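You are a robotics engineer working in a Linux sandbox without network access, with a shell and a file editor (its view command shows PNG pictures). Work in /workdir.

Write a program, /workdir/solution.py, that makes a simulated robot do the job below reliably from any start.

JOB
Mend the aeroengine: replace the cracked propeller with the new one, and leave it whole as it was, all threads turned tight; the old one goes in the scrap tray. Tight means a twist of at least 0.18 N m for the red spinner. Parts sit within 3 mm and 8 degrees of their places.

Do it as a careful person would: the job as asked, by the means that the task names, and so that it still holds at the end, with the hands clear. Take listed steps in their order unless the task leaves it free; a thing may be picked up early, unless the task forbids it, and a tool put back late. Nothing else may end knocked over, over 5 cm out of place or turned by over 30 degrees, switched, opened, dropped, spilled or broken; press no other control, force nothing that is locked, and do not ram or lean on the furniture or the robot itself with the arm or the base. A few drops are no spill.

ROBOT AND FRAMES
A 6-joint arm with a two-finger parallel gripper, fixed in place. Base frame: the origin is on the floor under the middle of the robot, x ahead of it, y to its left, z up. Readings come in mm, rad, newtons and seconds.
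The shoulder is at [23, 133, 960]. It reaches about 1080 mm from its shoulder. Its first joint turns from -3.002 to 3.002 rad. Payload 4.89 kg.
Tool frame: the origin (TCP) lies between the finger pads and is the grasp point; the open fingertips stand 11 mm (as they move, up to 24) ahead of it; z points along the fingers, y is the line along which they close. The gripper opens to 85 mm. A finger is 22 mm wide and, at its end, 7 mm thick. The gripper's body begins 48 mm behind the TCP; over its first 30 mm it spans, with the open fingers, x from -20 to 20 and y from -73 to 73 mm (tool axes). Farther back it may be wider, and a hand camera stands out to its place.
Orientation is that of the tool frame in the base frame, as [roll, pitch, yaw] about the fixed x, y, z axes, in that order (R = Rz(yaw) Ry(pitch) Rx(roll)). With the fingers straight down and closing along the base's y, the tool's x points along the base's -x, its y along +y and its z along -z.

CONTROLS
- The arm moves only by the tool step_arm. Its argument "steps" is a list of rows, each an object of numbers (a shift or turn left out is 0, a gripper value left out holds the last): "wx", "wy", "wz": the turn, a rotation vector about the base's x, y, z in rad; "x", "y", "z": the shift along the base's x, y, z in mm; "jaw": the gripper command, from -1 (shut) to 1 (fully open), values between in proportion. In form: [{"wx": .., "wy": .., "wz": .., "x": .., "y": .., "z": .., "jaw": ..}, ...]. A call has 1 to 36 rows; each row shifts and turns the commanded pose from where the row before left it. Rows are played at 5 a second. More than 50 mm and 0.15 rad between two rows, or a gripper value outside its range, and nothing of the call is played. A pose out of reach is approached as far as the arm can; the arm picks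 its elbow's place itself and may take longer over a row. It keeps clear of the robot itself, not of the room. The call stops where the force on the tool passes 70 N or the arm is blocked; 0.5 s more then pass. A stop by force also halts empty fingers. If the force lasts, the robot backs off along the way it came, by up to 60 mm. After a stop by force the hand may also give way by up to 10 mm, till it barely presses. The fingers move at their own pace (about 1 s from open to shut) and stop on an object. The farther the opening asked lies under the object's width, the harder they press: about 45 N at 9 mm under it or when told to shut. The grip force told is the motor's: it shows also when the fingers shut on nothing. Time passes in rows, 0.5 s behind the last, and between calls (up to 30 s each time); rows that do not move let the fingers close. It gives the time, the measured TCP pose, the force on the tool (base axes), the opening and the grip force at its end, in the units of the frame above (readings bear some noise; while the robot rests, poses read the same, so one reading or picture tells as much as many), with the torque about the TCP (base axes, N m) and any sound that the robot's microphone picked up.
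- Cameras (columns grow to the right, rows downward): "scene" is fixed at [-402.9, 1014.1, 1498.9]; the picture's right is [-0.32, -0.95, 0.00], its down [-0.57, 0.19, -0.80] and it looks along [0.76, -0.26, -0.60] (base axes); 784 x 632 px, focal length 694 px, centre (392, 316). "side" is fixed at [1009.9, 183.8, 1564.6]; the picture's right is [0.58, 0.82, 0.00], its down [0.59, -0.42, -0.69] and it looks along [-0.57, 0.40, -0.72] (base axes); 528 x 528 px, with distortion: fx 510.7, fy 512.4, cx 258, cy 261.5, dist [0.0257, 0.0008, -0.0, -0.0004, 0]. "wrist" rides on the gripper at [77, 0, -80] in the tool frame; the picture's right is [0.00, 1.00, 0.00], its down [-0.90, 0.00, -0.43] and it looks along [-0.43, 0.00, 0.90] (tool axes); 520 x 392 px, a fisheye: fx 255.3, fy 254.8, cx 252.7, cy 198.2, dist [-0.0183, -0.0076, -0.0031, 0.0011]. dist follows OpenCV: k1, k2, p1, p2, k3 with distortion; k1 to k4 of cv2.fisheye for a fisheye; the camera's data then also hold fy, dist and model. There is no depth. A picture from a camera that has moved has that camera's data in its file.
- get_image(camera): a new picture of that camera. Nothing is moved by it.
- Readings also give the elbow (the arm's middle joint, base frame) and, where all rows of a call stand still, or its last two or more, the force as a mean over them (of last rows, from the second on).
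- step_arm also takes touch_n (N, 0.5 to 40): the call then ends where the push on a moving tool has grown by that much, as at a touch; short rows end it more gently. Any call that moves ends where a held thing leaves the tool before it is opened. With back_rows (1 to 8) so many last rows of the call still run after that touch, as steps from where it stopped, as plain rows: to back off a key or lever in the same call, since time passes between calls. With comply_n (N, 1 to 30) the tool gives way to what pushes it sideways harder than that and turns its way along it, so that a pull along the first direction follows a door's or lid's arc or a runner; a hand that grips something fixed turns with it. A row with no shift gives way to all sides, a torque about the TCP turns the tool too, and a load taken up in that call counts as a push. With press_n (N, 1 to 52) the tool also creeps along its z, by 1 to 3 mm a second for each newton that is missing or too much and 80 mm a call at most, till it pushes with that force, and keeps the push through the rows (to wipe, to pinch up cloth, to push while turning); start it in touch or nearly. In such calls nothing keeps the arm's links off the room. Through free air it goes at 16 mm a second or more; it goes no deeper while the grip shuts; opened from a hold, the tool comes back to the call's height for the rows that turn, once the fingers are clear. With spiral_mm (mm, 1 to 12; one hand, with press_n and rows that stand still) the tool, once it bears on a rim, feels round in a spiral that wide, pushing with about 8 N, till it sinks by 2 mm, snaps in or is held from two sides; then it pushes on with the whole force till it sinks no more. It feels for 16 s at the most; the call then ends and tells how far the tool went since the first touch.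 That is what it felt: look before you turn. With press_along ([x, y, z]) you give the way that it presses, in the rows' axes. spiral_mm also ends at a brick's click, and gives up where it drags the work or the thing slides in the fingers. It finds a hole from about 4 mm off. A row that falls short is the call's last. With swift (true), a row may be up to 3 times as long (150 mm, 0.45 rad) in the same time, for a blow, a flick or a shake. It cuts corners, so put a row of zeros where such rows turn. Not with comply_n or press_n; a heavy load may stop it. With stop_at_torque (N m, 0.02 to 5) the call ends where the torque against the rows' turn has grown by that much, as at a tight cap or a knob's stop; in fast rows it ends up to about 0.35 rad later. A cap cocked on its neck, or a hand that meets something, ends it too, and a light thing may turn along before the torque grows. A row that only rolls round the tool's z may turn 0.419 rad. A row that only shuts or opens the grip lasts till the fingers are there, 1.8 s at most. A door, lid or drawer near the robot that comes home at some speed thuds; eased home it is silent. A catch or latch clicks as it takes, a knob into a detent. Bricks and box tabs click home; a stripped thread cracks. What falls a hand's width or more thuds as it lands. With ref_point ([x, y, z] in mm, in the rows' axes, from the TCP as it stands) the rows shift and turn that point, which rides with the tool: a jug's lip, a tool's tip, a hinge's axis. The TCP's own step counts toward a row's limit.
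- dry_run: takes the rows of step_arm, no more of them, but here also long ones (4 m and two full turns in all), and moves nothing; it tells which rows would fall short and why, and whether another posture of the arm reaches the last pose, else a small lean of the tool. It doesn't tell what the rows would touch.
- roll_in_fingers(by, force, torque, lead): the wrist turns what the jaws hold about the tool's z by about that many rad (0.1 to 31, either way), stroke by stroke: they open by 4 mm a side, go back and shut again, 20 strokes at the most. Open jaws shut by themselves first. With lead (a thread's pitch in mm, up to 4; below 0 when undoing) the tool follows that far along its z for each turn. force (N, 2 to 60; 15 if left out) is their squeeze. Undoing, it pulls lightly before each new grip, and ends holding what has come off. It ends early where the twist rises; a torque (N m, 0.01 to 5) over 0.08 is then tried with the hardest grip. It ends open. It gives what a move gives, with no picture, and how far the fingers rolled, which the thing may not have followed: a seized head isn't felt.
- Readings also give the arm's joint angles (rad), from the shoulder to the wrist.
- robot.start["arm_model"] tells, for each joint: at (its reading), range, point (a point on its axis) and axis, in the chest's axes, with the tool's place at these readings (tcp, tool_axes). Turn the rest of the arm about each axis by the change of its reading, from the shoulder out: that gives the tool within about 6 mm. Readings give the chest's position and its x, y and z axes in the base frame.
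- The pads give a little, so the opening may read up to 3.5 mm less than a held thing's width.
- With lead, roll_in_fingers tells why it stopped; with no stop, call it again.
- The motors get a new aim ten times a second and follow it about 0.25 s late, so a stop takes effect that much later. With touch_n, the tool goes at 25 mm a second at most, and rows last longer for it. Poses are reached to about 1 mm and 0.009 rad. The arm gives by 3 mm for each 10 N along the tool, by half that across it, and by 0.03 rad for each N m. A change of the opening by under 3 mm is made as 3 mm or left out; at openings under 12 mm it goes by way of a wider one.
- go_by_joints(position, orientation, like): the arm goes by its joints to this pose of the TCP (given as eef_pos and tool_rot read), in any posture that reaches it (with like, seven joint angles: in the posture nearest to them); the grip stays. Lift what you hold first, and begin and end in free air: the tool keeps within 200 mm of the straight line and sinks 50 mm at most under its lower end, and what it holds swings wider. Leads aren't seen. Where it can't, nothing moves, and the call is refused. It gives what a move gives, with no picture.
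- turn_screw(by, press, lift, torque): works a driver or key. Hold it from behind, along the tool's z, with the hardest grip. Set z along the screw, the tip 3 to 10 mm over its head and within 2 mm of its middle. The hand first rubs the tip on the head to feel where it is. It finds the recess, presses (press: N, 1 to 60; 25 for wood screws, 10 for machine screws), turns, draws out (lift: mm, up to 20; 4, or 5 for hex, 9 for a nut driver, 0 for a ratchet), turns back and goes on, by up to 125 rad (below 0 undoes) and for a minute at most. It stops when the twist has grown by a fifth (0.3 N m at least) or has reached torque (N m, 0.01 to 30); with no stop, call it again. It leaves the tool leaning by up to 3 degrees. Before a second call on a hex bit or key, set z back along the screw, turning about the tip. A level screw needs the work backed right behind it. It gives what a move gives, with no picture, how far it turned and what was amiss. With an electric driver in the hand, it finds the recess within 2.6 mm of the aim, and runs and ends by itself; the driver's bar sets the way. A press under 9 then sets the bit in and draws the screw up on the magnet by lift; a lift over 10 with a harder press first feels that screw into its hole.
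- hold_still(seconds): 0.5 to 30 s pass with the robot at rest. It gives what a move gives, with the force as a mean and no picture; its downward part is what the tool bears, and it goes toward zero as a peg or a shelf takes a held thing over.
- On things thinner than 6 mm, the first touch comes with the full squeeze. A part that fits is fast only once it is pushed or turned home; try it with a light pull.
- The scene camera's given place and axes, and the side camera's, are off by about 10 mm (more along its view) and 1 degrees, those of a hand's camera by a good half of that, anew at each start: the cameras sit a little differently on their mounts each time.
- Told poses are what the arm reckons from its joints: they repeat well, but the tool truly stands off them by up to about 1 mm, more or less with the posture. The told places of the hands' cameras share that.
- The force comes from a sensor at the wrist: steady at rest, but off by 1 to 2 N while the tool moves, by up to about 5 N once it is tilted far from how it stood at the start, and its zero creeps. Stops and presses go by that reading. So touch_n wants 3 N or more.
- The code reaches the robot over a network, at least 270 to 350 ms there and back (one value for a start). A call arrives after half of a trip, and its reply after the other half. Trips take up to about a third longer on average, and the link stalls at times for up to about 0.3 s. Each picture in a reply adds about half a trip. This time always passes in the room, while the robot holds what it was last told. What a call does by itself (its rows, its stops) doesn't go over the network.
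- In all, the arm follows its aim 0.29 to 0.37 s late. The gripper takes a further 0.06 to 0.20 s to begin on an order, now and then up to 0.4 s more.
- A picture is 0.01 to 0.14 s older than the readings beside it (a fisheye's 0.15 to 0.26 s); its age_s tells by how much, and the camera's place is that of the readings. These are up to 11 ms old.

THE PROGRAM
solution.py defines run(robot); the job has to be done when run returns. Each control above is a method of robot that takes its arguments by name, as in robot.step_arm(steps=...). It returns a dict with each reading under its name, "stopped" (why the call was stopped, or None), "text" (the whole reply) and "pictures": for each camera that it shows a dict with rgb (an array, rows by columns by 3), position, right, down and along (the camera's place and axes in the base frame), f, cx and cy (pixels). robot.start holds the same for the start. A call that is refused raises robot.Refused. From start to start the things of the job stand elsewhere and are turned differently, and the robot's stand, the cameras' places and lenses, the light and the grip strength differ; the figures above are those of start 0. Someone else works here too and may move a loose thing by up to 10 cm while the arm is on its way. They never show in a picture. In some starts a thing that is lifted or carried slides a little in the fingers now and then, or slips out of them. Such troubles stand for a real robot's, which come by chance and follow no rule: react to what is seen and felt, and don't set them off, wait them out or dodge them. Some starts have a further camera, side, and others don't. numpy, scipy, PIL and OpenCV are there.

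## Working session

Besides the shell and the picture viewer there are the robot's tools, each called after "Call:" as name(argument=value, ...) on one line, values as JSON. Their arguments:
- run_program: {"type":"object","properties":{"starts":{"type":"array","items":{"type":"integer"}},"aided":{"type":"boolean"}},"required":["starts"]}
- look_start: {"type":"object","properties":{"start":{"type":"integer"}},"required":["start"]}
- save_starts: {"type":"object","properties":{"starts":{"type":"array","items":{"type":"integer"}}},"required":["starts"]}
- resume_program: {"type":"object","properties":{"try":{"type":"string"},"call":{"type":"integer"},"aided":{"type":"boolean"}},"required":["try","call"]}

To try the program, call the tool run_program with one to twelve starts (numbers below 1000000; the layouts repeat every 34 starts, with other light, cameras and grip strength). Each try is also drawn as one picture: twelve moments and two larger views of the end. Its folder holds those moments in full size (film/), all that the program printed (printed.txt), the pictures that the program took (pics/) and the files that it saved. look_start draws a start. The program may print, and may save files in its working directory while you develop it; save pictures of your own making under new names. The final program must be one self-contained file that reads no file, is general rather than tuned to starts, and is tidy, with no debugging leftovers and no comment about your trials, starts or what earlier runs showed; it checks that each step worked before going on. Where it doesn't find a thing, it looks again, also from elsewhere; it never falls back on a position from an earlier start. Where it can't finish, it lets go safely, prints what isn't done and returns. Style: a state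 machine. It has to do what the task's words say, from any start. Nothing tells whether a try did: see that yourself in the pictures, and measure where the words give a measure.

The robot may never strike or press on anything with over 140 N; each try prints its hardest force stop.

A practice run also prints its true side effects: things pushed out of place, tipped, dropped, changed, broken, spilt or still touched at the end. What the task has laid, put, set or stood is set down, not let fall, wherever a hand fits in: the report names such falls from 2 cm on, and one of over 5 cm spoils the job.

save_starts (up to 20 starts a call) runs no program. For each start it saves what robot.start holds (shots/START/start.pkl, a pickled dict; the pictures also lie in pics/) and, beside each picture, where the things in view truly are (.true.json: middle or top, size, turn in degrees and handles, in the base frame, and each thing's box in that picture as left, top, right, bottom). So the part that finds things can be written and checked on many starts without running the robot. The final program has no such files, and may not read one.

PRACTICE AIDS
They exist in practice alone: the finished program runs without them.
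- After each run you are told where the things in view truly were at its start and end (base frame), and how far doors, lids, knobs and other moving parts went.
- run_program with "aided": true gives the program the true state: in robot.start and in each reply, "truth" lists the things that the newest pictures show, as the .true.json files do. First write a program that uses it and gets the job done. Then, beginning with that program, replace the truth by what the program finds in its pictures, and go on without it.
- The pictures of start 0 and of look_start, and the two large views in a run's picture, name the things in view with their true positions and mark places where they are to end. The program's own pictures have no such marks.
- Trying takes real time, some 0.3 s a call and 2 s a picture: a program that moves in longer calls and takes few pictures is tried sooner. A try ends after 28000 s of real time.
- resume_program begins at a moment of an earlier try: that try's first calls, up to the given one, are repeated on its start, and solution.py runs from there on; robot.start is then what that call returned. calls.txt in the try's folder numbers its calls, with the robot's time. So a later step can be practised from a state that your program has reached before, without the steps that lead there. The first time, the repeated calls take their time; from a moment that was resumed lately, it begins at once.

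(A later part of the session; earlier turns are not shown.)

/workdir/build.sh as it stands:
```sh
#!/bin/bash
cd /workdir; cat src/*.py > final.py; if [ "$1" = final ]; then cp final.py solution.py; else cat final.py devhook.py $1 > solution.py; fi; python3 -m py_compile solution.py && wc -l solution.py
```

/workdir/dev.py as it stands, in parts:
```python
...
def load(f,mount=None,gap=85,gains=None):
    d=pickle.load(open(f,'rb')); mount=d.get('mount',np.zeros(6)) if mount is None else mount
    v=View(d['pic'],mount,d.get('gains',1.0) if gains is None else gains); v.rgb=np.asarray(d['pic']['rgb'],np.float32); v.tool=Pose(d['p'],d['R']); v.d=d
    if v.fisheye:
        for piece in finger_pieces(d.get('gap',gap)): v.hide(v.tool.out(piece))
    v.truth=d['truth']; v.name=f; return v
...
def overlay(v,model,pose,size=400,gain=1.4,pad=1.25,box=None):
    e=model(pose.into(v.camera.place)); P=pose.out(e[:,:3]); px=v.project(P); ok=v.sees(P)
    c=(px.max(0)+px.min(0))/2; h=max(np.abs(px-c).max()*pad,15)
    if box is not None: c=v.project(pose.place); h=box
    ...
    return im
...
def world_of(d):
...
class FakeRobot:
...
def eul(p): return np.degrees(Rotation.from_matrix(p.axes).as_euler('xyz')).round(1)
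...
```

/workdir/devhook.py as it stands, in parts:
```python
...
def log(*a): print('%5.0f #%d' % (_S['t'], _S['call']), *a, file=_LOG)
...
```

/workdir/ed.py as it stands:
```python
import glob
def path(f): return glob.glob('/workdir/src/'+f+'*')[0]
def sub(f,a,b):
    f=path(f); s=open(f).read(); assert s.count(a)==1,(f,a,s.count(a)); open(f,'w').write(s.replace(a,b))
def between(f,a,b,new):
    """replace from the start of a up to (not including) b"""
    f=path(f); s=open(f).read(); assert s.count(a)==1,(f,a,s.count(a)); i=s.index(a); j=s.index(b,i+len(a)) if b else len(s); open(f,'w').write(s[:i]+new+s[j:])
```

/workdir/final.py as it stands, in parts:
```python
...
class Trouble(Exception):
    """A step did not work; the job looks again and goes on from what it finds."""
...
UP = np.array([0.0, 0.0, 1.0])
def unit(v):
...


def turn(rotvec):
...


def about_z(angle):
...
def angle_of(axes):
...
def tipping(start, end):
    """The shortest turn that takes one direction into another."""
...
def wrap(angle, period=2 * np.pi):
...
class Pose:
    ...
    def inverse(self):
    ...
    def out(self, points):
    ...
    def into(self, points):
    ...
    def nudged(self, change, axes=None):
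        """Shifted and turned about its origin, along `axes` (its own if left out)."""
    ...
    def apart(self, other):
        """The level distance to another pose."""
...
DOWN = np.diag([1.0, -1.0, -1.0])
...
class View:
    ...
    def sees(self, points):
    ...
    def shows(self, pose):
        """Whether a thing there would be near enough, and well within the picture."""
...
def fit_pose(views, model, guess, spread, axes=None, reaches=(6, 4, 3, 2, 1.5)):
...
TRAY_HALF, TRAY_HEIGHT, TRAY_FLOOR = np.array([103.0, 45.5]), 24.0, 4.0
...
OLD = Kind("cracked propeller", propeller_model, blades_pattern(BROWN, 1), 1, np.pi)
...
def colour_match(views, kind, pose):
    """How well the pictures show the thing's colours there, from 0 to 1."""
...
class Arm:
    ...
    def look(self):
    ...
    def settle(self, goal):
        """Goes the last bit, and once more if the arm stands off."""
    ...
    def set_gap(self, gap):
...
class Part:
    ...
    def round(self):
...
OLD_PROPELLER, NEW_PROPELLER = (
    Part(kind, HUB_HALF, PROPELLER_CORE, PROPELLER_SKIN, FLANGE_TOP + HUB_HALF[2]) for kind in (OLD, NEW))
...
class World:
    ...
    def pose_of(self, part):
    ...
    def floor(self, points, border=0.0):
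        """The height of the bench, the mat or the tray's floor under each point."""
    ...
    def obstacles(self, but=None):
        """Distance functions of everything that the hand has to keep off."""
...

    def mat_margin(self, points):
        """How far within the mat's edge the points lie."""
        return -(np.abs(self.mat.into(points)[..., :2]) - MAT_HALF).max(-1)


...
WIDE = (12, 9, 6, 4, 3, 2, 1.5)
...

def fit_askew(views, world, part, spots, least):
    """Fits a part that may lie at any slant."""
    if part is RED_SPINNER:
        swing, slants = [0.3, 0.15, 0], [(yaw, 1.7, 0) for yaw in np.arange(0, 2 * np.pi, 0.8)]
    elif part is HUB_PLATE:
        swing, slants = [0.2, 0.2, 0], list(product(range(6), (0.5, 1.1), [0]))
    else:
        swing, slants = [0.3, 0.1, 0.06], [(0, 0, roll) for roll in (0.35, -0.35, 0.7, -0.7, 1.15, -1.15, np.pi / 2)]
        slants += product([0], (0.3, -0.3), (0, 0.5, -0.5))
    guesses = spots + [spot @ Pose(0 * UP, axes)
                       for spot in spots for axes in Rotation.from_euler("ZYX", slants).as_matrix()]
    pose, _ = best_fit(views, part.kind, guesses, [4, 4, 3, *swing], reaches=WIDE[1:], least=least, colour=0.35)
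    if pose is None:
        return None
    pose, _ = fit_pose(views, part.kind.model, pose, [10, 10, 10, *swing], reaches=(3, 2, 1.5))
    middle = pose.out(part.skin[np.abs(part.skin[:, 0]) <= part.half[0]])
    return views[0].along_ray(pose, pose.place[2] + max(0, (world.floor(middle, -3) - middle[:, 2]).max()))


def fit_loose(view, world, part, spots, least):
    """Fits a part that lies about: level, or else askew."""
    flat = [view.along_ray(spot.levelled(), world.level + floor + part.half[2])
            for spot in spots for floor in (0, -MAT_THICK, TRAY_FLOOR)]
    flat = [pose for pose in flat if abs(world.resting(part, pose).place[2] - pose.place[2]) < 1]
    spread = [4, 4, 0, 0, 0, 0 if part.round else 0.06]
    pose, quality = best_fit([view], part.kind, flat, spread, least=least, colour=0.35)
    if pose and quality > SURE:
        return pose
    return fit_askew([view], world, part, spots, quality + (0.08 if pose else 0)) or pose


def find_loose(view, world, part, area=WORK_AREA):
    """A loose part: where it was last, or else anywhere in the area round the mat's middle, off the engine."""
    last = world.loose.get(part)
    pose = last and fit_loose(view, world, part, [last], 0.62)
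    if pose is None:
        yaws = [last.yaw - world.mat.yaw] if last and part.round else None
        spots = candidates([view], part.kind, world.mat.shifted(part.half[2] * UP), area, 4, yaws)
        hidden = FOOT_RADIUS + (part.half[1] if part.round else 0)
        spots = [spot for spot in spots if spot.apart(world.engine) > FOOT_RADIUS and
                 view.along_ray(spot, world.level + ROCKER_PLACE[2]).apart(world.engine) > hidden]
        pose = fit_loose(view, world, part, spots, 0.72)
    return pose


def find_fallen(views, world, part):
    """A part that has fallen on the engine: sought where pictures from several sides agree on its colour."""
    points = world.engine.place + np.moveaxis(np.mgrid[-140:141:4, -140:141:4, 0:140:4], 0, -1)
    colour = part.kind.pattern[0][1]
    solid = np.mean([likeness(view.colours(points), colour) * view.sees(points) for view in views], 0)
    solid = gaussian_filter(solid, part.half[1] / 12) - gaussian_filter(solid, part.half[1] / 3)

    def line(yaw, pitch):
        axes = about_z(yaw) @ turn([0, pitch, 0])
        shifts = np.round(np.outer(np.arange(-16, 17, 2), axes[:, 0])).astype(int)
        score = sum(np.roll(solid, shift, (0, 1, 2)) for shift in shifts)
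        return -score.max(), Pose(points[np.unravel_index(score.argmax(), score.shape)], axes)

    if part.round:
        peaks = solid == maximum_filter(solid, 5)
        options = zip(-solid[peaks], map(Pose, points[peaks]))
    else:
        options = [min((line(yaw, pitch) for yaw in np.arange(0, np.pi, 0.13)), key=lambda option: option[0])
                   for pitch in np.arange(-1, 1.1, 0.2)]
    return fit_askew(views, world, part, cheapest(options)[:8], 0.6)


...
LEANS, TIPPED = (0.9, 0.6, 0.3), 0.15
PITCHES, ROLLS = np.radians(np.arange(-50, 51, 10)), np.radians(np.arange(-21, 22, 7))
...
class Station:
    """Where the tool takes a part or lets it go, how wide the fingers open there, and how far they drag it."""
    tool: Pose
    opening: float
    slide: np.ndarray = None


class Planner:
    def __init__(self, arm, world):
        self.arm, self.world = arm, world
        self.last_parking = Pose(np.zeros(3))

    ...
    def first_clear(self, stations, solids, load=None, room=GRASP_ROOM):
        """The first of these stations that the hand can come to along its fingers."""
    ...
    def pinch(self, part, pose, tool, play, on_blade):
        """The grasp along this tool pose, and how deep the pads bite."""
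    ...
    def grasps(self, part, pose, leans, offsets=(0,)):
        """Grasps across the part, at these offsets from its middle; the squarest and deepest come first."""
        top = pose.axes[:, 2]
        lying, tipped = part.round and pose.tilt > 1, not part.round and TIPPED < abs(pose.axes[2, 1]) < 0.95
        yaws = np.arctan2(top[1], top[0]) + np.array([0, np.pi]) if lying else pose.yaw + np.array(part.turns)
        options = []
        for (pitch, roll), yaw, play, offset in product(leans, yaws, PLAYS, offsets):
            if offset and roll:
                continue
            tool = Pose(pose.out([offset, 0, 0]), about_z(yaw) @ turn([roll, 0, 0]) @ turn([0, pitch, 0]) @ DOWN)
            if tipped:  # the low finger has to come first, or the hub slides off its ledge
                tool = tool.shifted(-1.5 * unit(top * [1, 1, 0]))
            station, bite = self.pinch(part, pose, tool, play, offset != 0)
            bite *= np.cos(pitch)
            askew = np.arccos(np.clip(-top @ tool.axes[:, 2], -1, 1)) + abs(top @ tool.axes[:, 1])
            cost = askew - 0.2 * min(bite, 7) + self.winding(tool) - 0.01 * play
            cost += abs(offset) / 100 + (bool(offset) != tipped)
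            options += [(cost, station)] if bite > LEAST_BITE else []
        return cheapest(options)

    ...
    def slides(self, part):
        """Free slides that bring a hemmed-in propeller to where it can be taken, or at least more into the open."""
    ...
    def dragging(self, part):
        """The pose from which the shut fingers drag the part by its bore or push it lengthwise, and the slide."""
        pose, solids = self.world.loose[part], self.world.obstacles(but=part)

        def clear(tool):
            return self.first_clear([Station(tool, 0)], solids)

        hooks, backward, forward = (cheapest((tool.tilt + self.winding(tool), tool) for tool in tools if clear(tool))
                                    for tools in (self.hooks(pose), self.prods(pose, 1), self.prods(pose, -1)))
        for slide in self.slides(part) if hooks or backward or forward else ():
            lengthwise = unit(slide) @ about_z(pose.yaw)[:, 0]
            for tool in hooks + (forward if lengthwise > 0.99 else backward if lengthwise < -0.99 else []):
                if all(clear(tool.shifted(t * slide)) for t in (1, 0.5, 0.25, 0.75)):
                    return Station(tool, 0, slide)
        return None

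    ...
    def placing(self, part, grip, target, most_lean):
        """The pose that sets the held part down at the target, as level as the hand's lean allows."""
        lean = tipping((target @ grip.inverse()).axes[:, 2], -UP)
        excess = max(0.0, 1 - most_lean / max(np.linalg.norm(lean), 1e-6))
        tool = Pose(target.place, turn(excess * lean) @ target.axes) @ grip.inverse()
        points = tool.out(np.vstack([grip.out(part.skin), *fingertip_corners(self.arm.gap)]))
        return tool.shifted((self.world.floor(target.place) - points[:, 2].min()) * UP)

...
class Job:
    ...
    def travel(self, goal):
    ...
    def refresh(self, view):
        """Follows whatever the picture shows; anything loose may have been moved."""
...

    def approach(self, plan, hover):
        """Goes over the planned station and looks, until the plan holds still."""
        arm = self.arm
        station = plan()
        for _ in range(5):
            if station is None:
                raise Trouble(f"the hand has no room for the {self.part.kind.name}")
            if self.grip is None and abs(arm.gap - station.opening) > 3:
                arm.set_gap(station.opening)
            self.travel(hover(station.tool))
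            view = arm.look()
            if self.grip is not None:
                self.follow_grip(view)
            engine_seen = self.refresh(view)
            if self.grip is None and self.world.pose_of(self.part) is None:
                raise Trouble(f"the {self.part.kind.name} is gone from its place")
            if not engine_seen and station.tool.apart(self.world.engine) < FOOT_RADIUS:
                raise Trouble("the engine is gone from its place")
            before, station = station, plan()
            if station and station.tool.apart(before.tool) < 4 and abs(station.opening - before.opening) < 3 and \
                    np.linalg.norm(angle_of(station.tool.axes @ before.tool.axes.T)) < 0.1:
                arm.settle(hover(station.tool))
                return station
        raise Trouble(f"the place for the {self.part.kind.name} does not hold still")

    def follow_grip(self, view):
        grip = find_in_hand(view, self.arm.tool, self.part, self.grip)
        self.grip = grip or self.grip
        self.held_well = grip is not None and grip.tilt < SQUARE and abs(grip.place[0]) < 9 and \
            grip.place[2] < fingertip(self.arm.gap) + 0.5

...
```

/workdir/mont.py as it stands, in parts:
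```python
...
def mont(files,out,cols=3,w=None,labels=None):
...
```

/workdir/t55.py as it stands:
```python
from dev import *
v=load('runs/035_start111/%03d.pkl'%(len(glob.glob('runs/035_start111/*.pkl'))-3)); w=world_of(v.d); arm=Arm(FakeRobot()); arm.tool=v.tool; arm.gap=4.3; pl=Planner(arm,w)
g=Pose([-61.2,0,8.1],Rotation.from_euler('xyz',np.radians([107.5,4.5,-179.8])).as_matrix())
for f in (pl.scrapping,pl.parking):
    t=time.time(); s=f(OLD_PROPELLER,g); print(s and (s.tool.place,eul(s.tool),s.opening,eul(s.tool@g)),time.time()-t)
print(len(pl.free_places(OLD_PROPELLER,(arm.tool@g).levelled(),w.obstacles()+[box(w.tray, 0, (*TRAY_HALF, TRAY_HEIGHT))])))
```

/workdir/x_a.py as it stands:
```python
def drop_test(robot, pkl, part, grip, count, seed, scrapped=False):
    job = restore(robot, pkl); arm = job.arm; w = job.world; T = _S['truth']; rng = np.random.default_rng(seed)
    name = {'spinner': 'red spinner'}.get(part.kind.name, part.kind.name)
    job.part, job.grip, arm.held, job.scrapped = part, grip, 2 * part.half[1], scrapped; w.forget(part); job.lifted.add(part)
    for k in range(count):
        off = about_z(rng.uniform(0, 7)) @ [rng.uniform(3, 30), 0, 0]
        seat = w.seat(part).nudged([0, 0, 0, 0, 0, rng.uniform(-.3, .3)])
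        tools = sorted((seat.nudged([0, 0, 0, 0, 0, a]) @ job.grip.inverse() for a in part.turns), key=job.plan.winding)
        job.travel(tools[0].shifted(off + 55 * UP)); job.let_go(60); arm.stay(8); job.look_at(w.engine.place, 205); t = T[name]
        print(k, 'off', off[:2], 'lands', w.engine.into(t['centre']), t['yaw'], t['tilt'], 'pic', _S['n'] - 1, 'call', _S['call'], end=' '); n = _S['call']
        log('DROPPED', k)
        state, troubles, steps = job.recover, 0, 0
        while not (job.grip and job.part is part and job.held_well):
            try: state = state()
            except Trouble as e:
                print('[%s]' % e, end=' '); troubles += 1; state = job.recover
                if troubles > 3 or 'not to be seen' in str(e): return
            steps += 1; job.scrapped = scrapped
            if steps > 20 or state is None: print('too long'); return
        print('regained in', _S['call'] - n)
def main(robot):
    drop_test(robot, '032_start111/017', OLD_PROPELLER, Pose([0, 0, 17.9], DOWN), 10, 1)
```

```bash
cd /workdir && cat > t56.py <<'EOF'
from dev import *
v=load('runs/036_start111/009.pkl'); w=world_of(v.d); p=w.loose[OLD_PROPELLER]
print(v.shows(p), v.sees(p.out(OLD_PROPELLER.skin)).mean(), unit(v.camera.into(p.place)))
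q,ql=fit_pose([v],propeller_model,p,[4,4,3,.3,.1,.06],reaches=WIDE[1:]); print(q.place-p.place,ql,colour_match([v],OLD,q))
mont([overlay(v,propeller_model,x,500,1.8,box=200) for x in (p,q)],'v/a.png',2,500,['']*2)
EOF
python3 t56.py
```

```text
True 0.8392857142857143 [-0.    0.37  0.93]
[-0.91 -0.62  0.83] 0.65629793533904 0.19747597111352472
```

View /workdir/v/a.png

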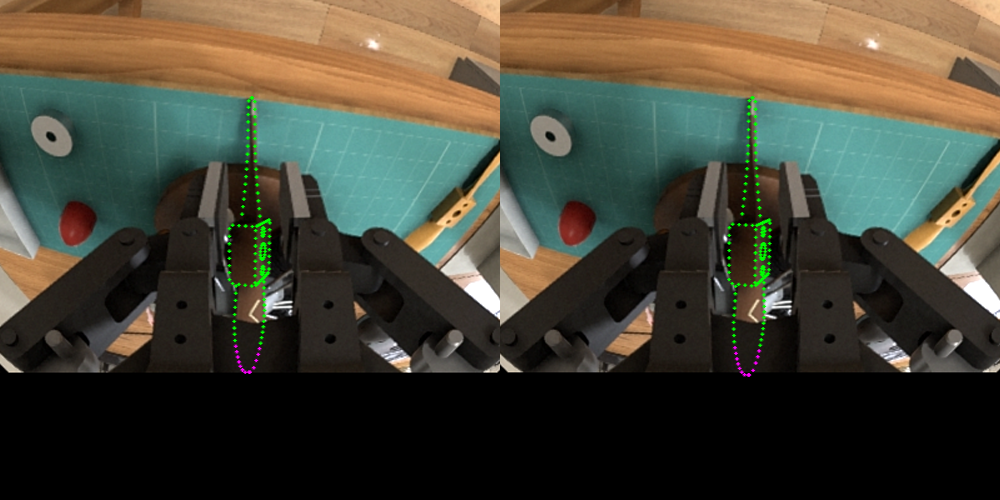

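```bash
cd /workdir && cat > /tmp/e.py <<'EOF'
import sys; sys.path.insert(0,'/workdir')
from ed import *
sub('65','def fit_askew(views, world, part, spots, least):','def fit_askew(views, world, part, spots, least, colour):')
sub('65','reaches=WIDE[1:], least=least, colour=0.35)\n    if pose is None:','reaches=WIDE[1:], least=least, colour=colour)\n    if pose is None:')
sub('65','def fit_loose(view, world, part, spots, least):','def fit_loose(view, world, part, spots, least, colour):')
sub('65','flat, spread, least=least, colour=0.35)','flat, spread, least=least, colour=colour)')
sub('65','quality + (0.08 if pose else 0)) or pose','quality + (0.08 if pose else 0), colour) or pose')
sub('65','[last], 0.62)','[last], 0.62, 0.15)')
sub('65','spots, 0.72)','spots, 0.72, 0.35)')
sub('65','[:8], 0.6)','[:8], 0.6, 0.3)')
sub('70','''        top = pose.axes[:, 2]
''','''        top = pose.axes[:, 2] * np.copysign(1, pose.axes[2, 2])
''')
EOF
python3 /tmp/e.py;  ./build.sh "x_resume.py x_a.py"
```

```text
1779 solution.py
```

Call:
resume_program(try="032_start111", call=83, aided=true)

```text
start 111: the program ran to its end; ended at 532 s after 115 calls; force stops 0; side effects: none; picture: runs/037_start111/film.png
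truly, at the start (base frame, mm): model aeroengine middle [566.0, 661.0, 850.0], turned -102.0 degrees; new propeller middle [406.0, 754.0, 796.0], turned 32.0 degrees; hub plate middle [564.0, 661.0, 895.0], turned -102.0 degrees; red spinner middle [564.0, 661.0, 918.0], turned -102.0 degrees; cracked propeller middle [564.0, 661.0, 884.0], turned -102.0 degrees; scrap tray top [750.0, 483.0, 793.0], turned -43.0 degrees
truly, at the end (base frame, mm): model aeroengine middle [566.0, 661.0, 850.0], turned -102.0 degrees; new propeller middle [406.0, 754.0, 796.0], turned 32.0 degrees; hub plate middle [615.0, 514.0, 793.0], turned -101.0 degrees; red spinner middle [677.0, 580.0, 807.0], turned 45.0 degrees; cracked propeller middle [768.0, 460.0, 800.0], turned -131.0 degrees; scrap tray top [748.0, 476.0, 793.0], turned -43.0 degrees; scrap tray middle [748.0, 476.0, 801.0], turned -43.0 degrees; teal project board middle [590.0, 633.0, 784.0], turned -43.0 degrees; pencil middle [795.0, 760.0, 784.0], turned 43.0 degrees; magnifying glass middle [919.0, 707.0, 789.0], turned 25.0 degrees; steel parts dish middle [707.0, 842.0, 801.0], turned -45.0 degrees
truly, parts that move: timer dial turns from 0 (shut) to 355 (open) degrees: 0 at the start, 0 to 0 on the way, 0 at the end; right mouse button turns from 0 (shut) to 2 (open) degrees: -0 at the start, -0 to -0 on the way, -0 at the end; left mouse button turns from 0 (shut) to 2 (open) degrees: -0 at the start, -0 to -0 on the way, -0 at the end; scroll wheel turns from 0 (shut) to 360 (open) degrees: 0 at the start, 0 to 0 on the way, 0 at the end
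0 off [-25.9 -12.2] lands [-30.5 -44.7  58.8] -126.0 76 pic 0 call 7 [the cracked propeller is gone from its place] [the fingers met something beside the cracked propeller] too long
```

```bash
cd /workdir && grep -v "spinner\|hub plate\|new prop\|find_on_shaft\|find_fixture\|step_arm {} \|== choose\|325. 160" runs/037_start111/log.txt | sed 's/  */ /g; s/stopped in row.*/STOP/' | cut -c1-150 | awk '/find_fallen/{c++} c>=1' | grep -v "  pic\| pic " | head -60
```

```text
 351 #28 find_fallen cracked propeller -> P[526.9 621.9 848.9][109.6 -43. 55. ] q0.34 q0.36 q0.30 q0.30 q0.31 q0.32 q0.33 q0.37 (5.3s)
 351 #28 == grasp
 351 #28 grasp cracked propeller -> S(P[498.2 578.5 815. ][-180. 40. -125.] o22) (0.4s)
 351 #28 grasp cracked propeller -> S(P[498.2 578.5 815. ][-180. 40. -125.] o22) (0.3s)
 364 #32 find_loose cracked propeller -> P[528.8 626.1 848.4][107.3 -44.8 54.6] q0.30 q0.69 q0.67 q0.71 q0.39 q0.35 q0.40 q0.43 (0.2s)
 364 #32 grasp cracked propeller -> S(P[499.8 582.6 815. ][-180. 40. -125.4] o22) (0.3s)
 367 #34 find_loose cracked propeller -> P[528.9 625.8 848.6][108.2 -44.9 54.5] q0.23 q0.78 q0.76 q0.80 q0.66 q0.33 q0.43 q0.44 (0.2s)
 367 #34 grasp cracked propeller -> S(P[499.8 582.5 815. ][-180. 40. -125.5] o22) (0.3s)
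 377 #38 step_arm {'touch_n': 6} [500.2 582.7 815. ] gap 22.3 0.0 F [1.1, 0.3, -0.4] Mz 0.0 
 384 #41 step_arm {'touch_n': 7} [479.5 554.1 856.3] gap 5.5 37.8 F [0.8, 0.2, -0.6] Mz -0.04 
 384 #42 TRUTH cracked propeller [512. 601. 865.] -124.0 71
 384 #42 find_in_hand P[479.4 553.7 856. ][-179.7 39.6 -125.6] cracked propeller P[-61.3 0. 7.1][ -72.6 5.3 -179.8] -> None q0.11 q0.10 q0.32 q0.08 q0
 384 #42 == set_down
 384 #42 scrapping cracked propeller P[-61.3 0. 7.1][ -72.6 5.3 -179.8] -> S(P[703.6 443.7 818.9][-145.6 0.8 -139.9] o16) (0.2s)
 392 #46 TRUTH cracked propeller [732. 487. 839.] -148.0 103
 392 #46 find_in_hand P[683.3 466.4 863.7][-145.7 0.8 -139.9] cracked propeller P[-61.3 0. 7.1][ -72.6 5.3 -179.8] -> None q0.14 q0.10 q0.33 q0.10 q0.
 392 #46 scrapping cracked propeller P[-61.3 0. 7.1][ -72.6 5.3 -179.8] -> S(P[702.7 445.7 818.9][-145.6 0.8 -140.3] o16) (0.2s)
 399 #49 step_arm {'touch_n': 5} [703. 446.3 833.5] gap 5.5 37.2 F [0.2, 1.0, 1.4] Mz -0.06 
 402 #50 step_arm {'touch_n': 4.0} [703.3 445.7 824.8] gap 5.5 37.5 F [1.0, -0.1, 1.4] Mz -0.06 STOP
 409 #54 step_arm {'touch_n': 7} [683. 468.8 872.5] gap 16.8 0.1 F [1.0, 0.8, -0.4] Mz -0.08 
 409 #55 TRUTH cracked propeller [753. 464. 806.] -144.0 90
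 409 #55 find_loose cracked propeller -> P[752.1 464.3 807.2][91.1 -3. 38.4] q0.30 q0.31 q0.40 q0.39 q0.33 q0.35 q0.42 q0.35 (1.4s)
 409 #55 == grasp
 409 #55 grasp cracked propeller -> S(P[752.1 464.3 819.5][-180. 0. -141.6] o33) (0.3s)
 409 #55 grasp cracked propeller -> S(P[752.1 464.3 819.5][-180. 0. -141.6] o33) (0.3s)
 418 #59 find_loose cracked propeller -> P[752.4 463.9 807.3][90. -3.9 36.7] q0.28 q0.73 q0.73 q0.75 q0.28 q0.55 q0.29 q0.25 (0.2s)
 418 #59 grasp cracked propeller -> S(P[740.3 454.8 820. ][ 180. 50. -143.3] o32) (0.3s)
 422 #61 find_loose cracked propeller -> None q0.30 q0.43 q0.51 q0.55 q0.37 q0.33 q0.27 q0.32 (1.3s)
 422 #61 !! grasp the cracked propeller is gone from its place
 422 #61 == recover
 432 #65 step_arm {'touch_n': 7} [673.4 405.9 890.8] gap 44.1 0.1 F [1.5, 0.6, -0.9] Mz -0.06 
 436 #67 == find
 446 #73 == grasp
 446 #73 grasp cracked propeller -> S(P[755. 465.5 820.9][-180. -10. -141.9] o32) (0.3s)
 446 #73 grasp cracked propeller -> S(P[755. 465.5 820.9][-180. -10. -141.9] o32) (0.3s)
 454 #77 find_loose cracked propeller -> P[752.4 463.7 807. ][89.9 -2.6 36.6] q0.22 q0.74 q0.71 q0.77 q0.30 q0.35 q0.25 q0.29 (0.2s)
 454 #77 grasp cracked propeller -> S(P[754.4 465.1 820.9][-180. -10. -143.4] o32) (0.3s)
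 464 #81 step_arm {'touch_n': 6} [756.7 466.5 830.8] gap 32.8 0.0 F [1.1, 0.6, 0.3] Mz 0.02 STOP
 464 #81 !! grasp the fingers met something beside the cracked propeller
 464 #81 == recover
 472 #85 step_arm {'touch_n': 7} [763.3 472.4 884.7] gap 44.7 0.1 F [0.3, 0.7, -0.8] Mz 0.03 
 476 #87 TRUTH cracked propeller [755. 462. 806.] -143.0 90
 476 #87 find_loose cracked propeller -> P[755.9 461.9 806.8][90.5 -1.9 38.6] q0.36 q0.80 q0.80 q0.80 q0.59 q0.48 q0.46 q0.50 (0.3s)
 476 #87 == grasp
 476 #87 grasp cracked propeller -> S(P[757.8 463.5 820.9][ 180. -10. -141.4] o32) (0.3s)
 476 #87 grasp cracked propeller -> S(P[757.8 463.5 820.9][ 180. -10. -141.4] o32) (0.3s)
 484 #91 find_loose cracked propeller -> P[756.7 462.4 806.8][89.4 -1.6 36.9] q0.26 q0.78 q0.75 q0.79 q0.35 q0.64 q0.29 q0.28 (0.2s)
 484 #91 grasp cracked propeller -> S(P[744.5 453.2 819.5][-180. 50. -143.1] o32) (0.3s)
 488 #93 find_loose cracked propeller -> P[754.6 461.2 806.6][91. -1. 37.] q0.31 q0.51 q0.59 q0.64 q0.42 q0.34 q0.49 q0.33 (0.2s)
 488 #93 grasp cracked propeller -> S(P[742.5 452.1 819.4][ 180. 50. -143.] o32) (0.3s)
 497 #97 step_arm {'touch_n': 6} [742.8 452.8 819.3] gap 32.8 0.1 F [0.6, 0.0, 0.0] Mz -0.03 
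 504 #100 step_arm {'touch_n': 7} [708.7 427.8 854.1] gap 13.9 40.3 F [1.6, 0.3, 0.3] Mz -0.02 
 504 #101 TRUTH cracked propeller [721. 437. 841.] -143.0 90
 504 #101 find_in_hand P[708.5 427.6 853.8][ 180. 50. -143.2] cracked propeller P[ 0.4 -0. 19.2][-88.9 -49.2 179.8] -> P[-3.3 0.5 22.3][-86.3 -47.9 17
 504 #101 == set_down
 504 #101 scrapping cracked propeller P[-3.3 0.5 22.3][-86.3 -47.9 177.8] -> S(P[737.2 475.4 849.9][-128.4 -0.4 -83.5] o33) (0.1s)
 509 #103 TRUTH cracked propeller [710. 472. 872.] -127.0 141
 509 #103 find_in_hand P[694.7 469.4 884.6][-128.6 -0. -83.6] cracked propeller P[-3.3 0.5 22.3][-86.3 -47.9 177.8] -> P[-1. 0.1 20.8][-86.3 -46.5 177
 509 #103 scrapping cracked propeller P[-1. 0.1 20.8][-86.3 -46.5 177.7] -> S(P[739.6 480.8 847.9][-128.4 -0.4 -85.9] o33) (0.1s)
 511 #105 TRUTH cracked propeller [712. 480. 870.] -129.0 142
```

```bash
cd /workdir && cat > /tmp/e.py <<'EOF'
import sys; sys.path.insert(0,'/workdir')
from ed import *
between('70','        top = pose.axes[:, 2] * np.copysign','        yaws = np.arctan2(top','''        faces = pose.axes.T[2 if part.round else 1:]
        top = max(np.vstack([faces, -faces]), key=lambda face: face[2])
        lying, tipped = part.round and pose.tilt > 1, not part.round and np.abs(faces[:, 2]).min() > TIPPED
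''')
EOF
python3 /tmp/e.py; sed -i 's/steps > 20/steps > 30/; s/DOWN), 10, 1)/DOWN), 8, 2)/' x_a.py; ./build.sh "x_resume.py x_a.py"
```

```text
1780 solution.py
```

Call:
resume_program(try="032_start111", call=83, aided=true)

```text
start 111: the program ran to its end; ended at 654 s after 147 calls; force stops 0; side effects: none; picture: runs/038_start111/film.png
truly, at the start (base frame, mm): model aeroengine middle [566.0, 661.0, 850.0], turned -102.0 degrees; new propeller middle [406.0, 754.0, 796.0], turned 32.0 degrees; hub plate middle [564.0, 661.0, 895.0], turned -102.0 degrees; red spinner middle [564.0, 661.0, 918.0], turned -102.0 degrees; cracked propeller middle [564.0, 661.0, 884.0], turned -102.0 degrees; scrap tray top [750.0, 483.0, 793.0], turned -43.0 degrees
truly, at the end (base frame, mm): model aeroengine middle [566.0, 661.0, 850.0], turned -102.0 degrees; new propeller middle [406.0, 754.0, 796.0], turned 32.0 degrees; hub plate middle [615.0, 514.0, 793.0], turned -101.0 degrees; red spinner middle [677.0, 580.0, 807.0], turned 45.0 degrees; cracked propeller middle [540.0, 716.0, 845.0], turned -80.0 degrees; scrap tray top [750.0, 483.0, 793.0], turned -43.0 degrees; teal project board middle [590.0, 633.0, 784.0], turned -43.0 degrees; timer dial middle [608.0, 912.0, 828.0], turned to 0.0 degrees (shut 0.0, open 355.0); steel parts dish middle [707.0, 842.0, 801.0], turned -45.0 degrees; kitchen timer middle [608.0, 912.0, 797.0], turned -45.0 degrees; pencil middle [795.0, 760.0, 784.0], turned 43.0 degrees; scrap tray middle [750.0, 483.0, 801.0], turned -43.0 degrees; black computer mouse middle [565.0, 1033.0, 801.0], turned -42.0 degrees; right mouse button middle [594.0, 1040.0, 810.0], turned to -0.0 degrees (shut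 0.0, open 2.0); left mouse button middle [568.0, 1063.0, 810.0], turned to -0.0 degrees (shut 0.0, open 2.0); magnifying glass middle [919.0, 707.0, 789.0], turned 25.0 degrees
truly, parts that move: timer dial turns from 0 (shut) to 355 (open) degrees: 0 at the start, 0 to 0 on the way, 0 at the end; right mouse button turns from 0 (shut) to 2 (open) degrees: -0 at the start, -0 to -0 on the way, -0 at the end; left mouse button turns from 0 (shut) to 2 (open) degrees: -0 at the start, -0 to -0 on the way, -0 at the end; scroll wheel turns from 0 (shut) to 360 (open) degrees: 0 at the start, 0 to 0 on the way, 0 at the end; nipper handle turns from 0 (shut) to 18 (open) degrees: -0 at the start, -0 to -0 on the way, -0 at the end
0 off [-2.8 10.7] lands [-35.4  49.3  55.8] -80.0 64 pic 0 call 7 [the cracked propeller is gone from its place] [the cracked propeller is gone from its place] [the cracked propeller is gone from its place] [the cracked propeller is gone from its place]
```

```bash
cd /workdir && cat > dl.sh <<'EOF'
#!/bin/bash
# dl.sh RUN 'part name'
grep "$2\|!!\|DROPPED\|touch_n" /workdir/runs/$1*/log.txt | grep -v "find_on_shaft.*None\|325. 160.*None" | sed 's/  */ /g; s/stopped in row.*/STOP/; s/F \[[^]]*\] Mz [-0-9.]*//; s/step_arm //; s/ (.*s)$//' | sed "s/$2//" | cut -c1-130 | uniq
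EOF
chmod +x dl.sh; ./dl.sh 038 'cracked propeller' | head -14; grep -B9 -m1 '!!' runs/038*/log.txt | grep pic; cat > t56.py <<'EOF'
from dev import *
v=load(sys.argv[1]); w=world_of(v.d); part=OLD_PROPELLER; p=w.loose[part]
print(v.shows(p), v.sees(p.out(part.skin)).mean(), unit(v.camera.into(p.place)))
q,ql=fit_pose([v],propeller_model,p,[4,4,3,.3,.1,.06],reaches=WIDE[1:]); print(q.place-p.place,ql,colour_match([v],OLD,q))
mont([overlay(v,propeller_model,x,500,1.8,box=200) for x in (p,q)],'v/a.png',2,500,['']*2)
EOF
python3 t56.py runs/038_start111/009.pkl
```

```text
 310 #7 TRUTH  [540. 716. 845.] -80.0 64
 310 #7 DROPPED 0
 353 #28 find_fallen  -> P[540.4 714.8 846.9][-54.6 41.6 100.3] q0.47 q0.37 q0.38 q0.33 q0.30 q0.29 q0.34 q0.35
 353 #28 grasp  -> None
 353 #28 dragging  -> S(P[532. 719.2 876.8][-154.2 23.5 -134.5] o0)
 368 #32 find_loose  -> P[540.2 715.6 846. ][-52.7 41. 101.1] q0.35 q0.84 q0.84
 368 #32 dragging  -> S(P[537.6 716.6 876.1][ 154.2 23.5 -105.5] o0)
 375 #34 find_loose  -> None q0.20 q0.41 q0.34 q0.43 q0.29 q0.38 q0.51 q0.39
 375 #34 !! drag the  is gone from its place
 386 #38 {'touch_n': 7} [573.2 666.3 967.2] gap 44.4 0.0  
 425 #56 find_fallen  -> P[540.4 715. 846.8][-54.6 41.6 100.4] q0.44 q0.36 q0.39 q0.31 q0.33 q0.28 q0.31 q0.33
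 425 #56 grasp  -> None
 425 #56 dragging  -> S(P[532. 719.3 876.7][-154.2 23.5 -134.5] o0)
 436 #60 find_loose  -> P[540.5 715.4 845.7][-52.8 41. 101.1] q0.30 q0.83 q0.83
  375 #34     pic 10 P[555.5 690.6 921.8][ 154.2   23.6 -105.9]
True 1.0 [ 0.03 -0.07  1.  ]
[-0.26  0.78 -0.91] 0.8389783789328573 0.9873536059845048
```

View /workdir/v/a.png

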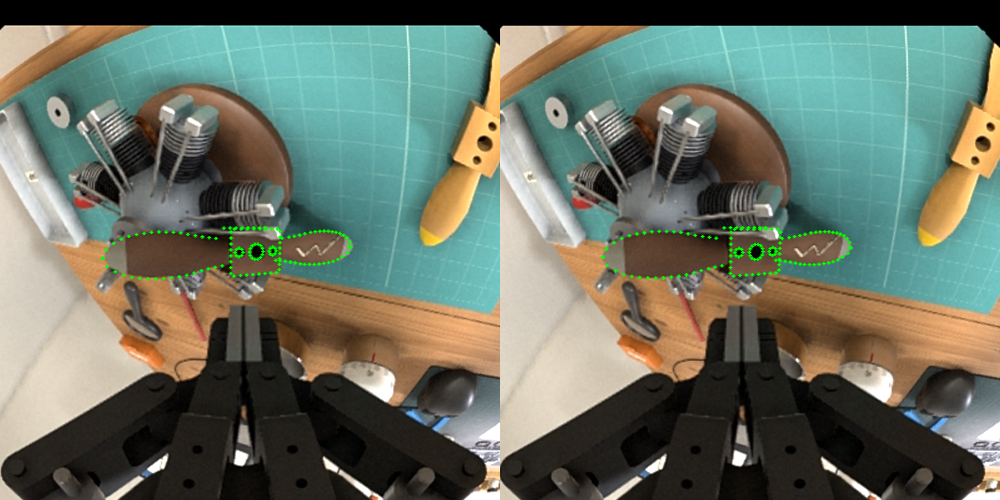

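```bash
cd /workdir && cat > t57.py <<'EOF'
from dev import *
for f in ('runs/038_start111/009.pkl','runs/037_start111/009.pkl'):
    v=load(f); w=world_of(v.d); arm=Arm(FakeRobot()); arm.tool=v.tool; pl=Planner(arm,w); part=OLD_PROPELLER; pose=w.loose[part]; S=w.obstacles(but=part)
    print(eul(pose), w.engine.into(pose.out([[62,0,0],[-62,0,0]])))
    for off in (48,62,72,-48,-62,-72):
        ok=[]
        for pitch,roll,yaw in product(PITCHES,np.radians(np.arange(-42,43,14)),(0,np.pi)):
            tool=Pose(pose.out([off,0,0]),about_z(pose.yaw+yaw)@turn([roll,0,0])@turn([0,pitch,0])@DOWN)
            if tool.tilt>.95: continue
            st,bite=pl.pinch(part,pose,tool,10,True)
            if pl.first_clear([st],S): ok.append((round(np.degrees(pitch)),round(np.degrees(roll)),round(yaw)))
        print(off,len(ok),ok[:12])
EOF
python3 t57.py
```

```text
[-54.6  41.6 100.3] [[-52.46  90.7   16.46]
 [-18.1    4.64  98.86]]
48 0 []
62 10 [(-10, -42, 0), (-10, 14, 3), (-10, 28, 3), (-10, 42, 3), (0, -42, 0), (0, -28, 0), (0, 28, 3), (0, 42, 3), (10, -28, 0), (10, -14, 0)]
72 15 [(-10, -42, 0), (-10, -28, 0), (-10, 14, 3), (-10, 28, 3), (-10, 42, 3), (0, -28, 0), (0, -14, 0), (0, 0, 0), (0, 0, 3), (0, 14, 3), (0, 28, 3), (0, 42, 3)]
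-48 0 []
-62 0 []
-72 0 []
[109.6 -43.   55. ] [[-11.88  -4.33 102.  ]
 [-48.09 -87.42  17.38]]
48 0 []
62 0 []
72 0 []
-48 2 [(30, -42, 3), (40, -28, 3)]
-62 37 [(-50, -14, 0), (-40, -28, 0), (-40, -14, 0), (-30, -42, 0), (-30, -28, 0), (-20, 42, 0), (-10, 28, 0), (-10, 42, 0), (-10, 42, 3), (0, 28, 3), (0, 42, 3), (10, -42, 3)]
-72 47 [(-50, -14, 0), (-40, -28, 0), (-40, -14, 0), (-30, -42, 0), (-30, -28, 0), (-20, 28, 0), (-20, 42, 0), (-10, 14, 0), (-10, 28, 0), (-10, 28, 3), (-10, 42, 0), (-10, 42, 3)]
```

```bash
cd /workdir && cat > /tmp/e.py <<'EOF'
import sys; sys.path.insert(0,'/workdir')
from ed import *
sub('70','            if offset and roll:\n','            if offset and roll and not self.world.propped(pose):\n')
sub('70','''        for slide in self.slides(part) if hooks or backward or forward else ():''','''        for slide in self.slides(part) if (hooks or backward or forward) and not self.world.propped(pose) else ():''')
sub('60','''    def mat_margin(self''','''    def propped(self, pose):
        """Whether a loose part there is borne by more than the floor."""
        return pose.place[2] > self.level + TRAY_HEIGHT

    def mat_margin(self''')
EOF
python3 /tmp/e.py; ./build.sh "x_resume.py x_a.py"
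```

```text
1784 solution.py
```

Call:
resume_program(try="032_start111", call=83, aided=true)

```text
start 111: the program ran to its end; ended at 630 s after 127 calls; force stops 0; side effects: none; picture: runs/039_start111/film.png
truly, at the start (base frame, mm): model aeroengine middle [566.0, 661.0, 850.0], turned -102.0 degrees; new propeller middle [406.0, 754.0, 796.0], turned 32.0 degrees; hub plate middle [564.0, 661.0, 895.0], turned -102.0 degrees; red spinner middle [564.0, 661.0, 918.0], turned -102.0 degrees; cracked propeller middle [564.0, 661.0, 884.0], turned -102.0 degrees; scrap tray top [750.0, 483.0, 793.0], turned -43.0 degrees
truly, at the end (base frame, mm): model aeroengine middle [566.0, 661.0, 850.0], turned -102.0 degrees; new propeller middle [406.0, 754.0, 796.0], turned 32.0 degrees; hub plate middle [615.0, 514.0, 793.0], turned -101.0 degrees; red spinner middle [677.0, 580.0, 807.0], turned 45.0 degrees; cracked propeller middle [763.0, 471.0, 815.0], turned 17.0 degrees; scrap tray top [750.0, 483.0, 793.0], turned -43.0 degrees; teal project board middle [590.0, 633.0, 784.0], turned -43.0 degrees; steel parts dish middle [707.0, 842.0, 801.0], turned -45.0 degrees; timer dial middle [608.0, 912.0, 828.0], turned to 0.0 degrees (shut 0.0, open 355.0); kitchen timer middle [608.0, 912.0, 797.0], turned -45.0 degrees; pencil middle [795.0, 760.0, 784.0], turned 43.0 degrees; scrap tray middle [750.0, 483.0, 801.0], turned -43.0 degrees; right mouse button middle [594.0, 1040.0, 810.0], turned to -0.0 degrees (shut 0.0, open 2.0); black computer mouse middle [565.0, 1033.0, 801.0], turned -42.0 degrees; magnifying glass middle [919.0, 707.0, 789.0], turned 25.0 degrees; left mouse button middle [568.0, 1063.0, 810.0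], turned to -0.0 degrees (shut 0.0, open 2.0)
truly, parts that move: timer dial turns from 0 (shut) to 355 (open) degrees: 0 at the start, 0 to 0 on the way, 0 at the end; right mouse button turns from 0 (shut) to 2 (open) degrees: -0 at the start, -0 to -0 on the way, -0 at the end; left mouse button turns from 0 (shut) to 2 (open) degrees: -0 at the start, -0 to -0 on the way, -0 at the end; scroll wheel turns from 0 (shut) to 360 (open) degrees: 0 at the start, 0 to 0 on the way, 0 at the end; nipper handle turns from 0 (shut) to 18 (open) degrees: -0 at the start, -0 to -0 on the way, -0 at the end; tweezer leg turns from 0 (shut) to 6 (open) degrees: -0 at the start, -0 to -0 on the way, -0 at the end
0 off [-2.8 10.7] lands [-35.4  49.3  55.8] -80.0 64 pic 0 call 7 [the place for the cracked propeller does not hold still] [the cracked propeller is not to be seen]
```

```bash
cd /workdir && ./dl.sh 039 'cracked propeller' | sed -n '3,42p'
```

```text
 353 #28 find_fallen  -> P[540.4 715. 846.6][-54.7 41.5 100.4] q0.41 q0.36 q0.36 q0.33 q0.32 q0.31 q0.27 q0.34
 353 #28 grasp  -> S(P[529.4 761.2 816.7][-172.9 -9.9 -80.9] o41)
 374 #34 find_loose  -> P[540.9 715.4 842.9][-52.9 39.9 100.9] q0.26 q0.81 q0.81 q0.81 q0.29 q0.32 q0.30 q0.39
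 374 #34 grasp  -> S(P[531. 760.9 813.4][180. 0. 100.9] o40)
 388 #38 find_loose  -> P[541.5 714.3 845.2][-53.5 39.7 100.7] q0.25 q0.71 q0.71 q0.70 q0.37 q0.36 q0.32 q0.29
 388 #38 grasp  -> S(P[529.9 761.7 816.7][-172.9 -9.9 -80.5] o41)
 402 #42 find_loose  -> P[540.9 715.9 842.6][-52.9 39.8 100.8] q0.17 q0.83 q0.83
 402 #42 grasp  -> S(P[531. 761.5 813.4][180. 0. 100.8] o40)
 416 #46 find_loose  -> P[541.3 714.8 845.8][-53.3 40.4 100.9] q0.23 q0.71 q0.69 q0.71 q0.31 q0.30 q0.38 q0.33
 416 #46 grasp  -> S(P[529.8 761.6 816.7][-172.9 -9.9 -80.3] o41)
 430 #50 find_loose  -> P[541. 715.5 842.8][-53. 39.8 100.8] q0.25 q0.83 q0.83
 430 #50 grasp  -> S(P[531.1 761.1 813.4][180. 0. 100.8] o39)
 430 #50 !! grasp the place for the  does not hold still
 441 #54 {'touch_n': 7} [522.8 768.4 864. ] gap 44.1 0.0  
 447 #58 find_loose  -> P[540.4 716.5 842.7][-53.2 40.4 100.9] q0.25 q0.90 q0.90
 447 #58 grasp  -> S(P[530.6 761.6 813.4][-180. 0. 100.9] o39)
 461 #62 find_loose  -> P[541.2 716.9 847.9][-54.2 42.5 101.1] q0.21 q0.71 q0.71 q0.71 q0.34 q0.38 q0.38 q0.34
 461 #62 grasp  -> S(P[531.5 760.5 813.4][-180. 0. 101.1] o39)
 474 #66 {'touch_n': 6} [531.7 760.5 813.4] gap 40.0 0.0  
 481 #69 {'touch_n': 7} [531.7 760.6 868. ] gap 4.9 36.6  
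 481 #70 TRUTH  [539. 720. 902.] -79.0 105
 481 #70 find_in_hand P[532.7 760.5 868.2][-179.9 0.1 101.5]  P[-44.8 0. -34.3][ 75.2 -42.3 -0.1] -> None q0.05 q0.06 q0.19 q0.08 
 481 #70 scrapping  P[-44.8 0. -34.3][ 75.2 -42.3 -0.1] -> S(P[715.1 460.3 819.6][-146. 5.7 175.2] o16)
 491 #74 TRUTH  [755. 507. 898.] 23.0 70
 491 #74 find_in_hand P[713.2 491.1 865. ][-146. 5.4 175. ]  P[-44.8 0. -34.3][ 75.2 -42.3 -0.1] -> None q0.08 q0.04 q0.16 q0.04 q
 491 #74 scrapping  P[-44.8 0. -34.3][ 75.2 -42.3 -0.1] -> S(P[708.7 465. 819.4][-146. 5.7 175.1] o15)
 494 #76 TRUTH  [748. 512. 898.] 23.0 70
 494 #76 find_in_hand P[706.8 496. 864.9][-145.9 5.8 175.5]  P[-44.8 0. -34.3][ 75.2 -42.3 -0.1] -> None q0.06 q0.04 q0.22 q0.07 q
 494 #76 scrapping  P[-44.8 0. -34.3][ 75.2 -42.3 -0.1] -> S(P[708.8 464.7 819.4][-146. 5.7 175.3] o15)
 498 #77 {'touch_n': 5} [708.9 464. 833.8] gap 4.3 36.1  
 501 #78 {'touch_n': 4.0} [708.5 464.3 817.7] gap 4.9 35.9  STOP
 509 #82 {'touch_n': 7} [706.4 495.6 863.9] gap 15.9 0.1  
 509 #83 TRUTH  [763. 471. 815.] 17.0 88
 509 #83 find_loose  -> None q0.18 q0.20 q0.25 q0.17 q0.30 q0.19 q0.22 q0.23
 547 #99 find_fallen  -> None q0.44 q0.44 q0.25 q0.27 q0.29 q0.36 q0.35 q0.36
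 556 #101 find_loose  [395. 230.] -> None q0.23 q0.32 q0.30 q0.32 q0.29 q0.27 q0.35 q0.34
 561 #103 find_loose  [395. 230.] -> None q0.28 q0.31 q0.26 q0.27 q0.32 q0.31 q0.29 q0.34
 566 #105 find_loose  [395. 230.] -> None q0.27 q0.28 q0.30 q0.41 q0.35 q0.27 q0.32 q0.37
 571 #107 find_loose  [395. 230.] -> None q0.30 q0.24 q0.24 q0.23 q0.29 q0.26 q0.28 q0.29
 590 #113 find_fallen  -> None q0.37 q0.42 q0.28 q0.39 q0.29 q0.40 q0.36 q0.30
```

```bash
cd /workdir && cat > /tmp/e.py <<'EOF'
import sys; sys.path.insert(0,'/workdir')
from ed import *
sub('70','''        lean = tipping((target @ grip.inverse()).axes[:, 2], -UP)
''','''        if not part.round:  # a propeller gives way about its long axis first, and either face may come up
            _, across, up = -grip.axes[2]
            upright, play = np.arctan2(across, up), np.arccos(min(1, np.cos(most_lean) / np.hypot(across, up)))
            flat = upright - wrap(upright, np.pi)
            target = target.nudged([0, 0, 0, np.clip(flat, upright - play, upright + play), 0, 0])
        lean = tipping((target @ grip.inverse()).axes[:, 2], -UP)
''')
between('80','    def approach(self','    def follow_grip','''    def approach(self, plan, hover):
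        """Goes over the planned station and looks, until the plan holds still or has been mended thrice."""
        arm, station = self.arm, plan()
        for looks_left in (3, 2, 1, 0):
            if station is None:
                raise Trouble(f"the hand has no room for the {self.part.kind.name}")
            if self.grip is None and abs(arm.gap - station.opening) > 3:
                arm.set_gap(station.opening)
            self.travel(hover(station.tool))
            if looks_left:
                self.look_again(station)
                before, station = station, plan()
                if station and station.matches(before):
                    break
        arm.settle(hover(station.tool))
        return station

    def look_again(self, station):
        view = self.arm.look()
        if self.grip is not None:
            self.follow_grip(view)
        engine_seen = self.refresh(view)
        if self.grip is None and self.world.pose_of(self.part) is None:
            raise Trouble(f"the {self.part.kind.name} is gone from its place")
        if not engine_seen and station.tool.apart(self.world.engine) < 10:
            raise Trouble("the engine is gone from its place")

''')
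sub('70','''    slide: np.ndarray = None
''','''    slide: np.ndarray = None

    def matches(self, other):
        change = self.tool.inverse() @ other.tool
        return np.linalg.norm(change.place) < 4 and np.linalg.norm(angle_of(change.axes)) < 0.1 and \\
            abs(self.opening - other.opening) < 3
''')
EOF
python3 /tmp/e.py; python3 t55.py; sed -i 's/g=Pose(.*/g=Pose([-44.8,0,-34.3],Rotation.from_euler("xyz",np.radians([75.2,-42.3,-0.1])).as_matrix())/' t55.py; python3 t55.py; ./build.sh "x_resume.py x_a.py"
```

```text
(array([717.57, 430.63, 818.76]), array([ 143.4,   -3.5, -130.3]), 15.3, array([-36. ,   0. ,  46.9])) 0.1572718620300293
(array([406.08, 698.01, 815.03]), array([ 145.8,   -3.6, -152.9]), np.float64(44.0), array([-38.4,   0. ,  24.4])) 4.357996940612793
38
(array([795.27, 517.61, 820.02]), array([148.1, -37.7,  67.6]), 15.3, array([-129.6,    0. ,   46.9])) 0.24354076385498047
None 5.194382429122925
32
1796 solution.py
```

```bash
cd /workdir && sed -i 's/station.tool.apart(self.world.engine) < 10:/station.tool.apart(self.world.engine) < PLATE_RADIUS:/' src/80_job.py && ./build.sh "x_resume.py x_a.py"
```

```text
1796 solution.py
```

Call:
resume_program(try="032_start111", call=83, aided=true)

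```text
start 111: the program ran to its end; ended at 501 s after 102 calls; force stops 0; side effects: re prop old is still touched; picture: runs/040_start111/film.png
truly, at the start (base frame, mm): model aeroengine middle [566.0, 661.0, 850.0], turned -102.0 degrees; new propeller middle [406.0, 754.0, 796.0], turned 32.0 degrees; hub plate middle [564.0, 661.0, 895.0], turned -102.0 degrees; red spinner middle [564.0, 661.0, 918.0], turned -102.0 degrees; cracked propeller middle [564.0, 661.0, 884.0], turned -102.0 degrees; scrap tray top [750.0, 483.0, 793.0], turned -43.0 degrees
truly, at the end (base frame, mm): model aeroengine middle [568.0, 665.0, 850.0], turned -103.0 degrees; new propeller middle [409.0, 762.0, 796.0], turned 31.0 degrees; hub plate middle [615.0, 518.0, 793.0], turned -102.0 degrees; red spinner middle [678.0, 583.0, 807.0], turned 44.0 degrees; cracked propeller middle [485.0, 674.0, 801.0], turned -77.0 degrees; scrap tray top [750.0, 485.0, 793.0], turned -44.0 degrees; teal project board middle [592.0, 638.0, 784.0], turned -44.0 degrees; timer dial middle [608.0, 912.0, 828.0], turned to 0.0 degrees (shut 0.0, open 355.0); kitchen timer middle [608.0, 912.0, 797.0], turned -45.0 degrees; steel parts dish middle [707.0, 842.0, 801.0], turned -45.0 degrees; black computer mouse middle [565.0, 1033.0, 801.0], turned -42.0 degrees; pencil middle [795.0, 760.0, 784.0], turned 43.0 degrees; right mouse button middle [594.0, 1040.0, 810.0], turned to -0.0 degrees (shut 0.0, open 2.0); left mouse button middle [568.0, 1063.0, 810.0], turned to -0.0 degrees (shut 0.0, open 2.0); aeroengine leaflet middle [232.0, 1005.0, 913.0], turned -45.0 degrees; scrap tray middle [750.0, 485.0, 801.0], turned -44.0 degrees
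truly, parts that move: timer dial turns from 0 (shut) to 355 (open) degrees: 0 at the start, 0 to 0 on the way, 0 at the end; right mouse button turns from 0 (shut) to 2 (open) degrees: -0 at the start, -0 to -0 on the way, -0 at the end; left mouse button turns from 0 (shut) to 2 (open) degrees: -0 at the start, -0 to -0 on the way, -0 at the end
0 off [-2.8 10.7] lands [-70.4 -24.3  12.8] -76.0 36 pic 0 call 7 [the fingers missed the cracked propeller] [the fingers missed the cracked propeller] [the fingers missed the cracked propeller] [the fingers missed the cracked propeller]
```

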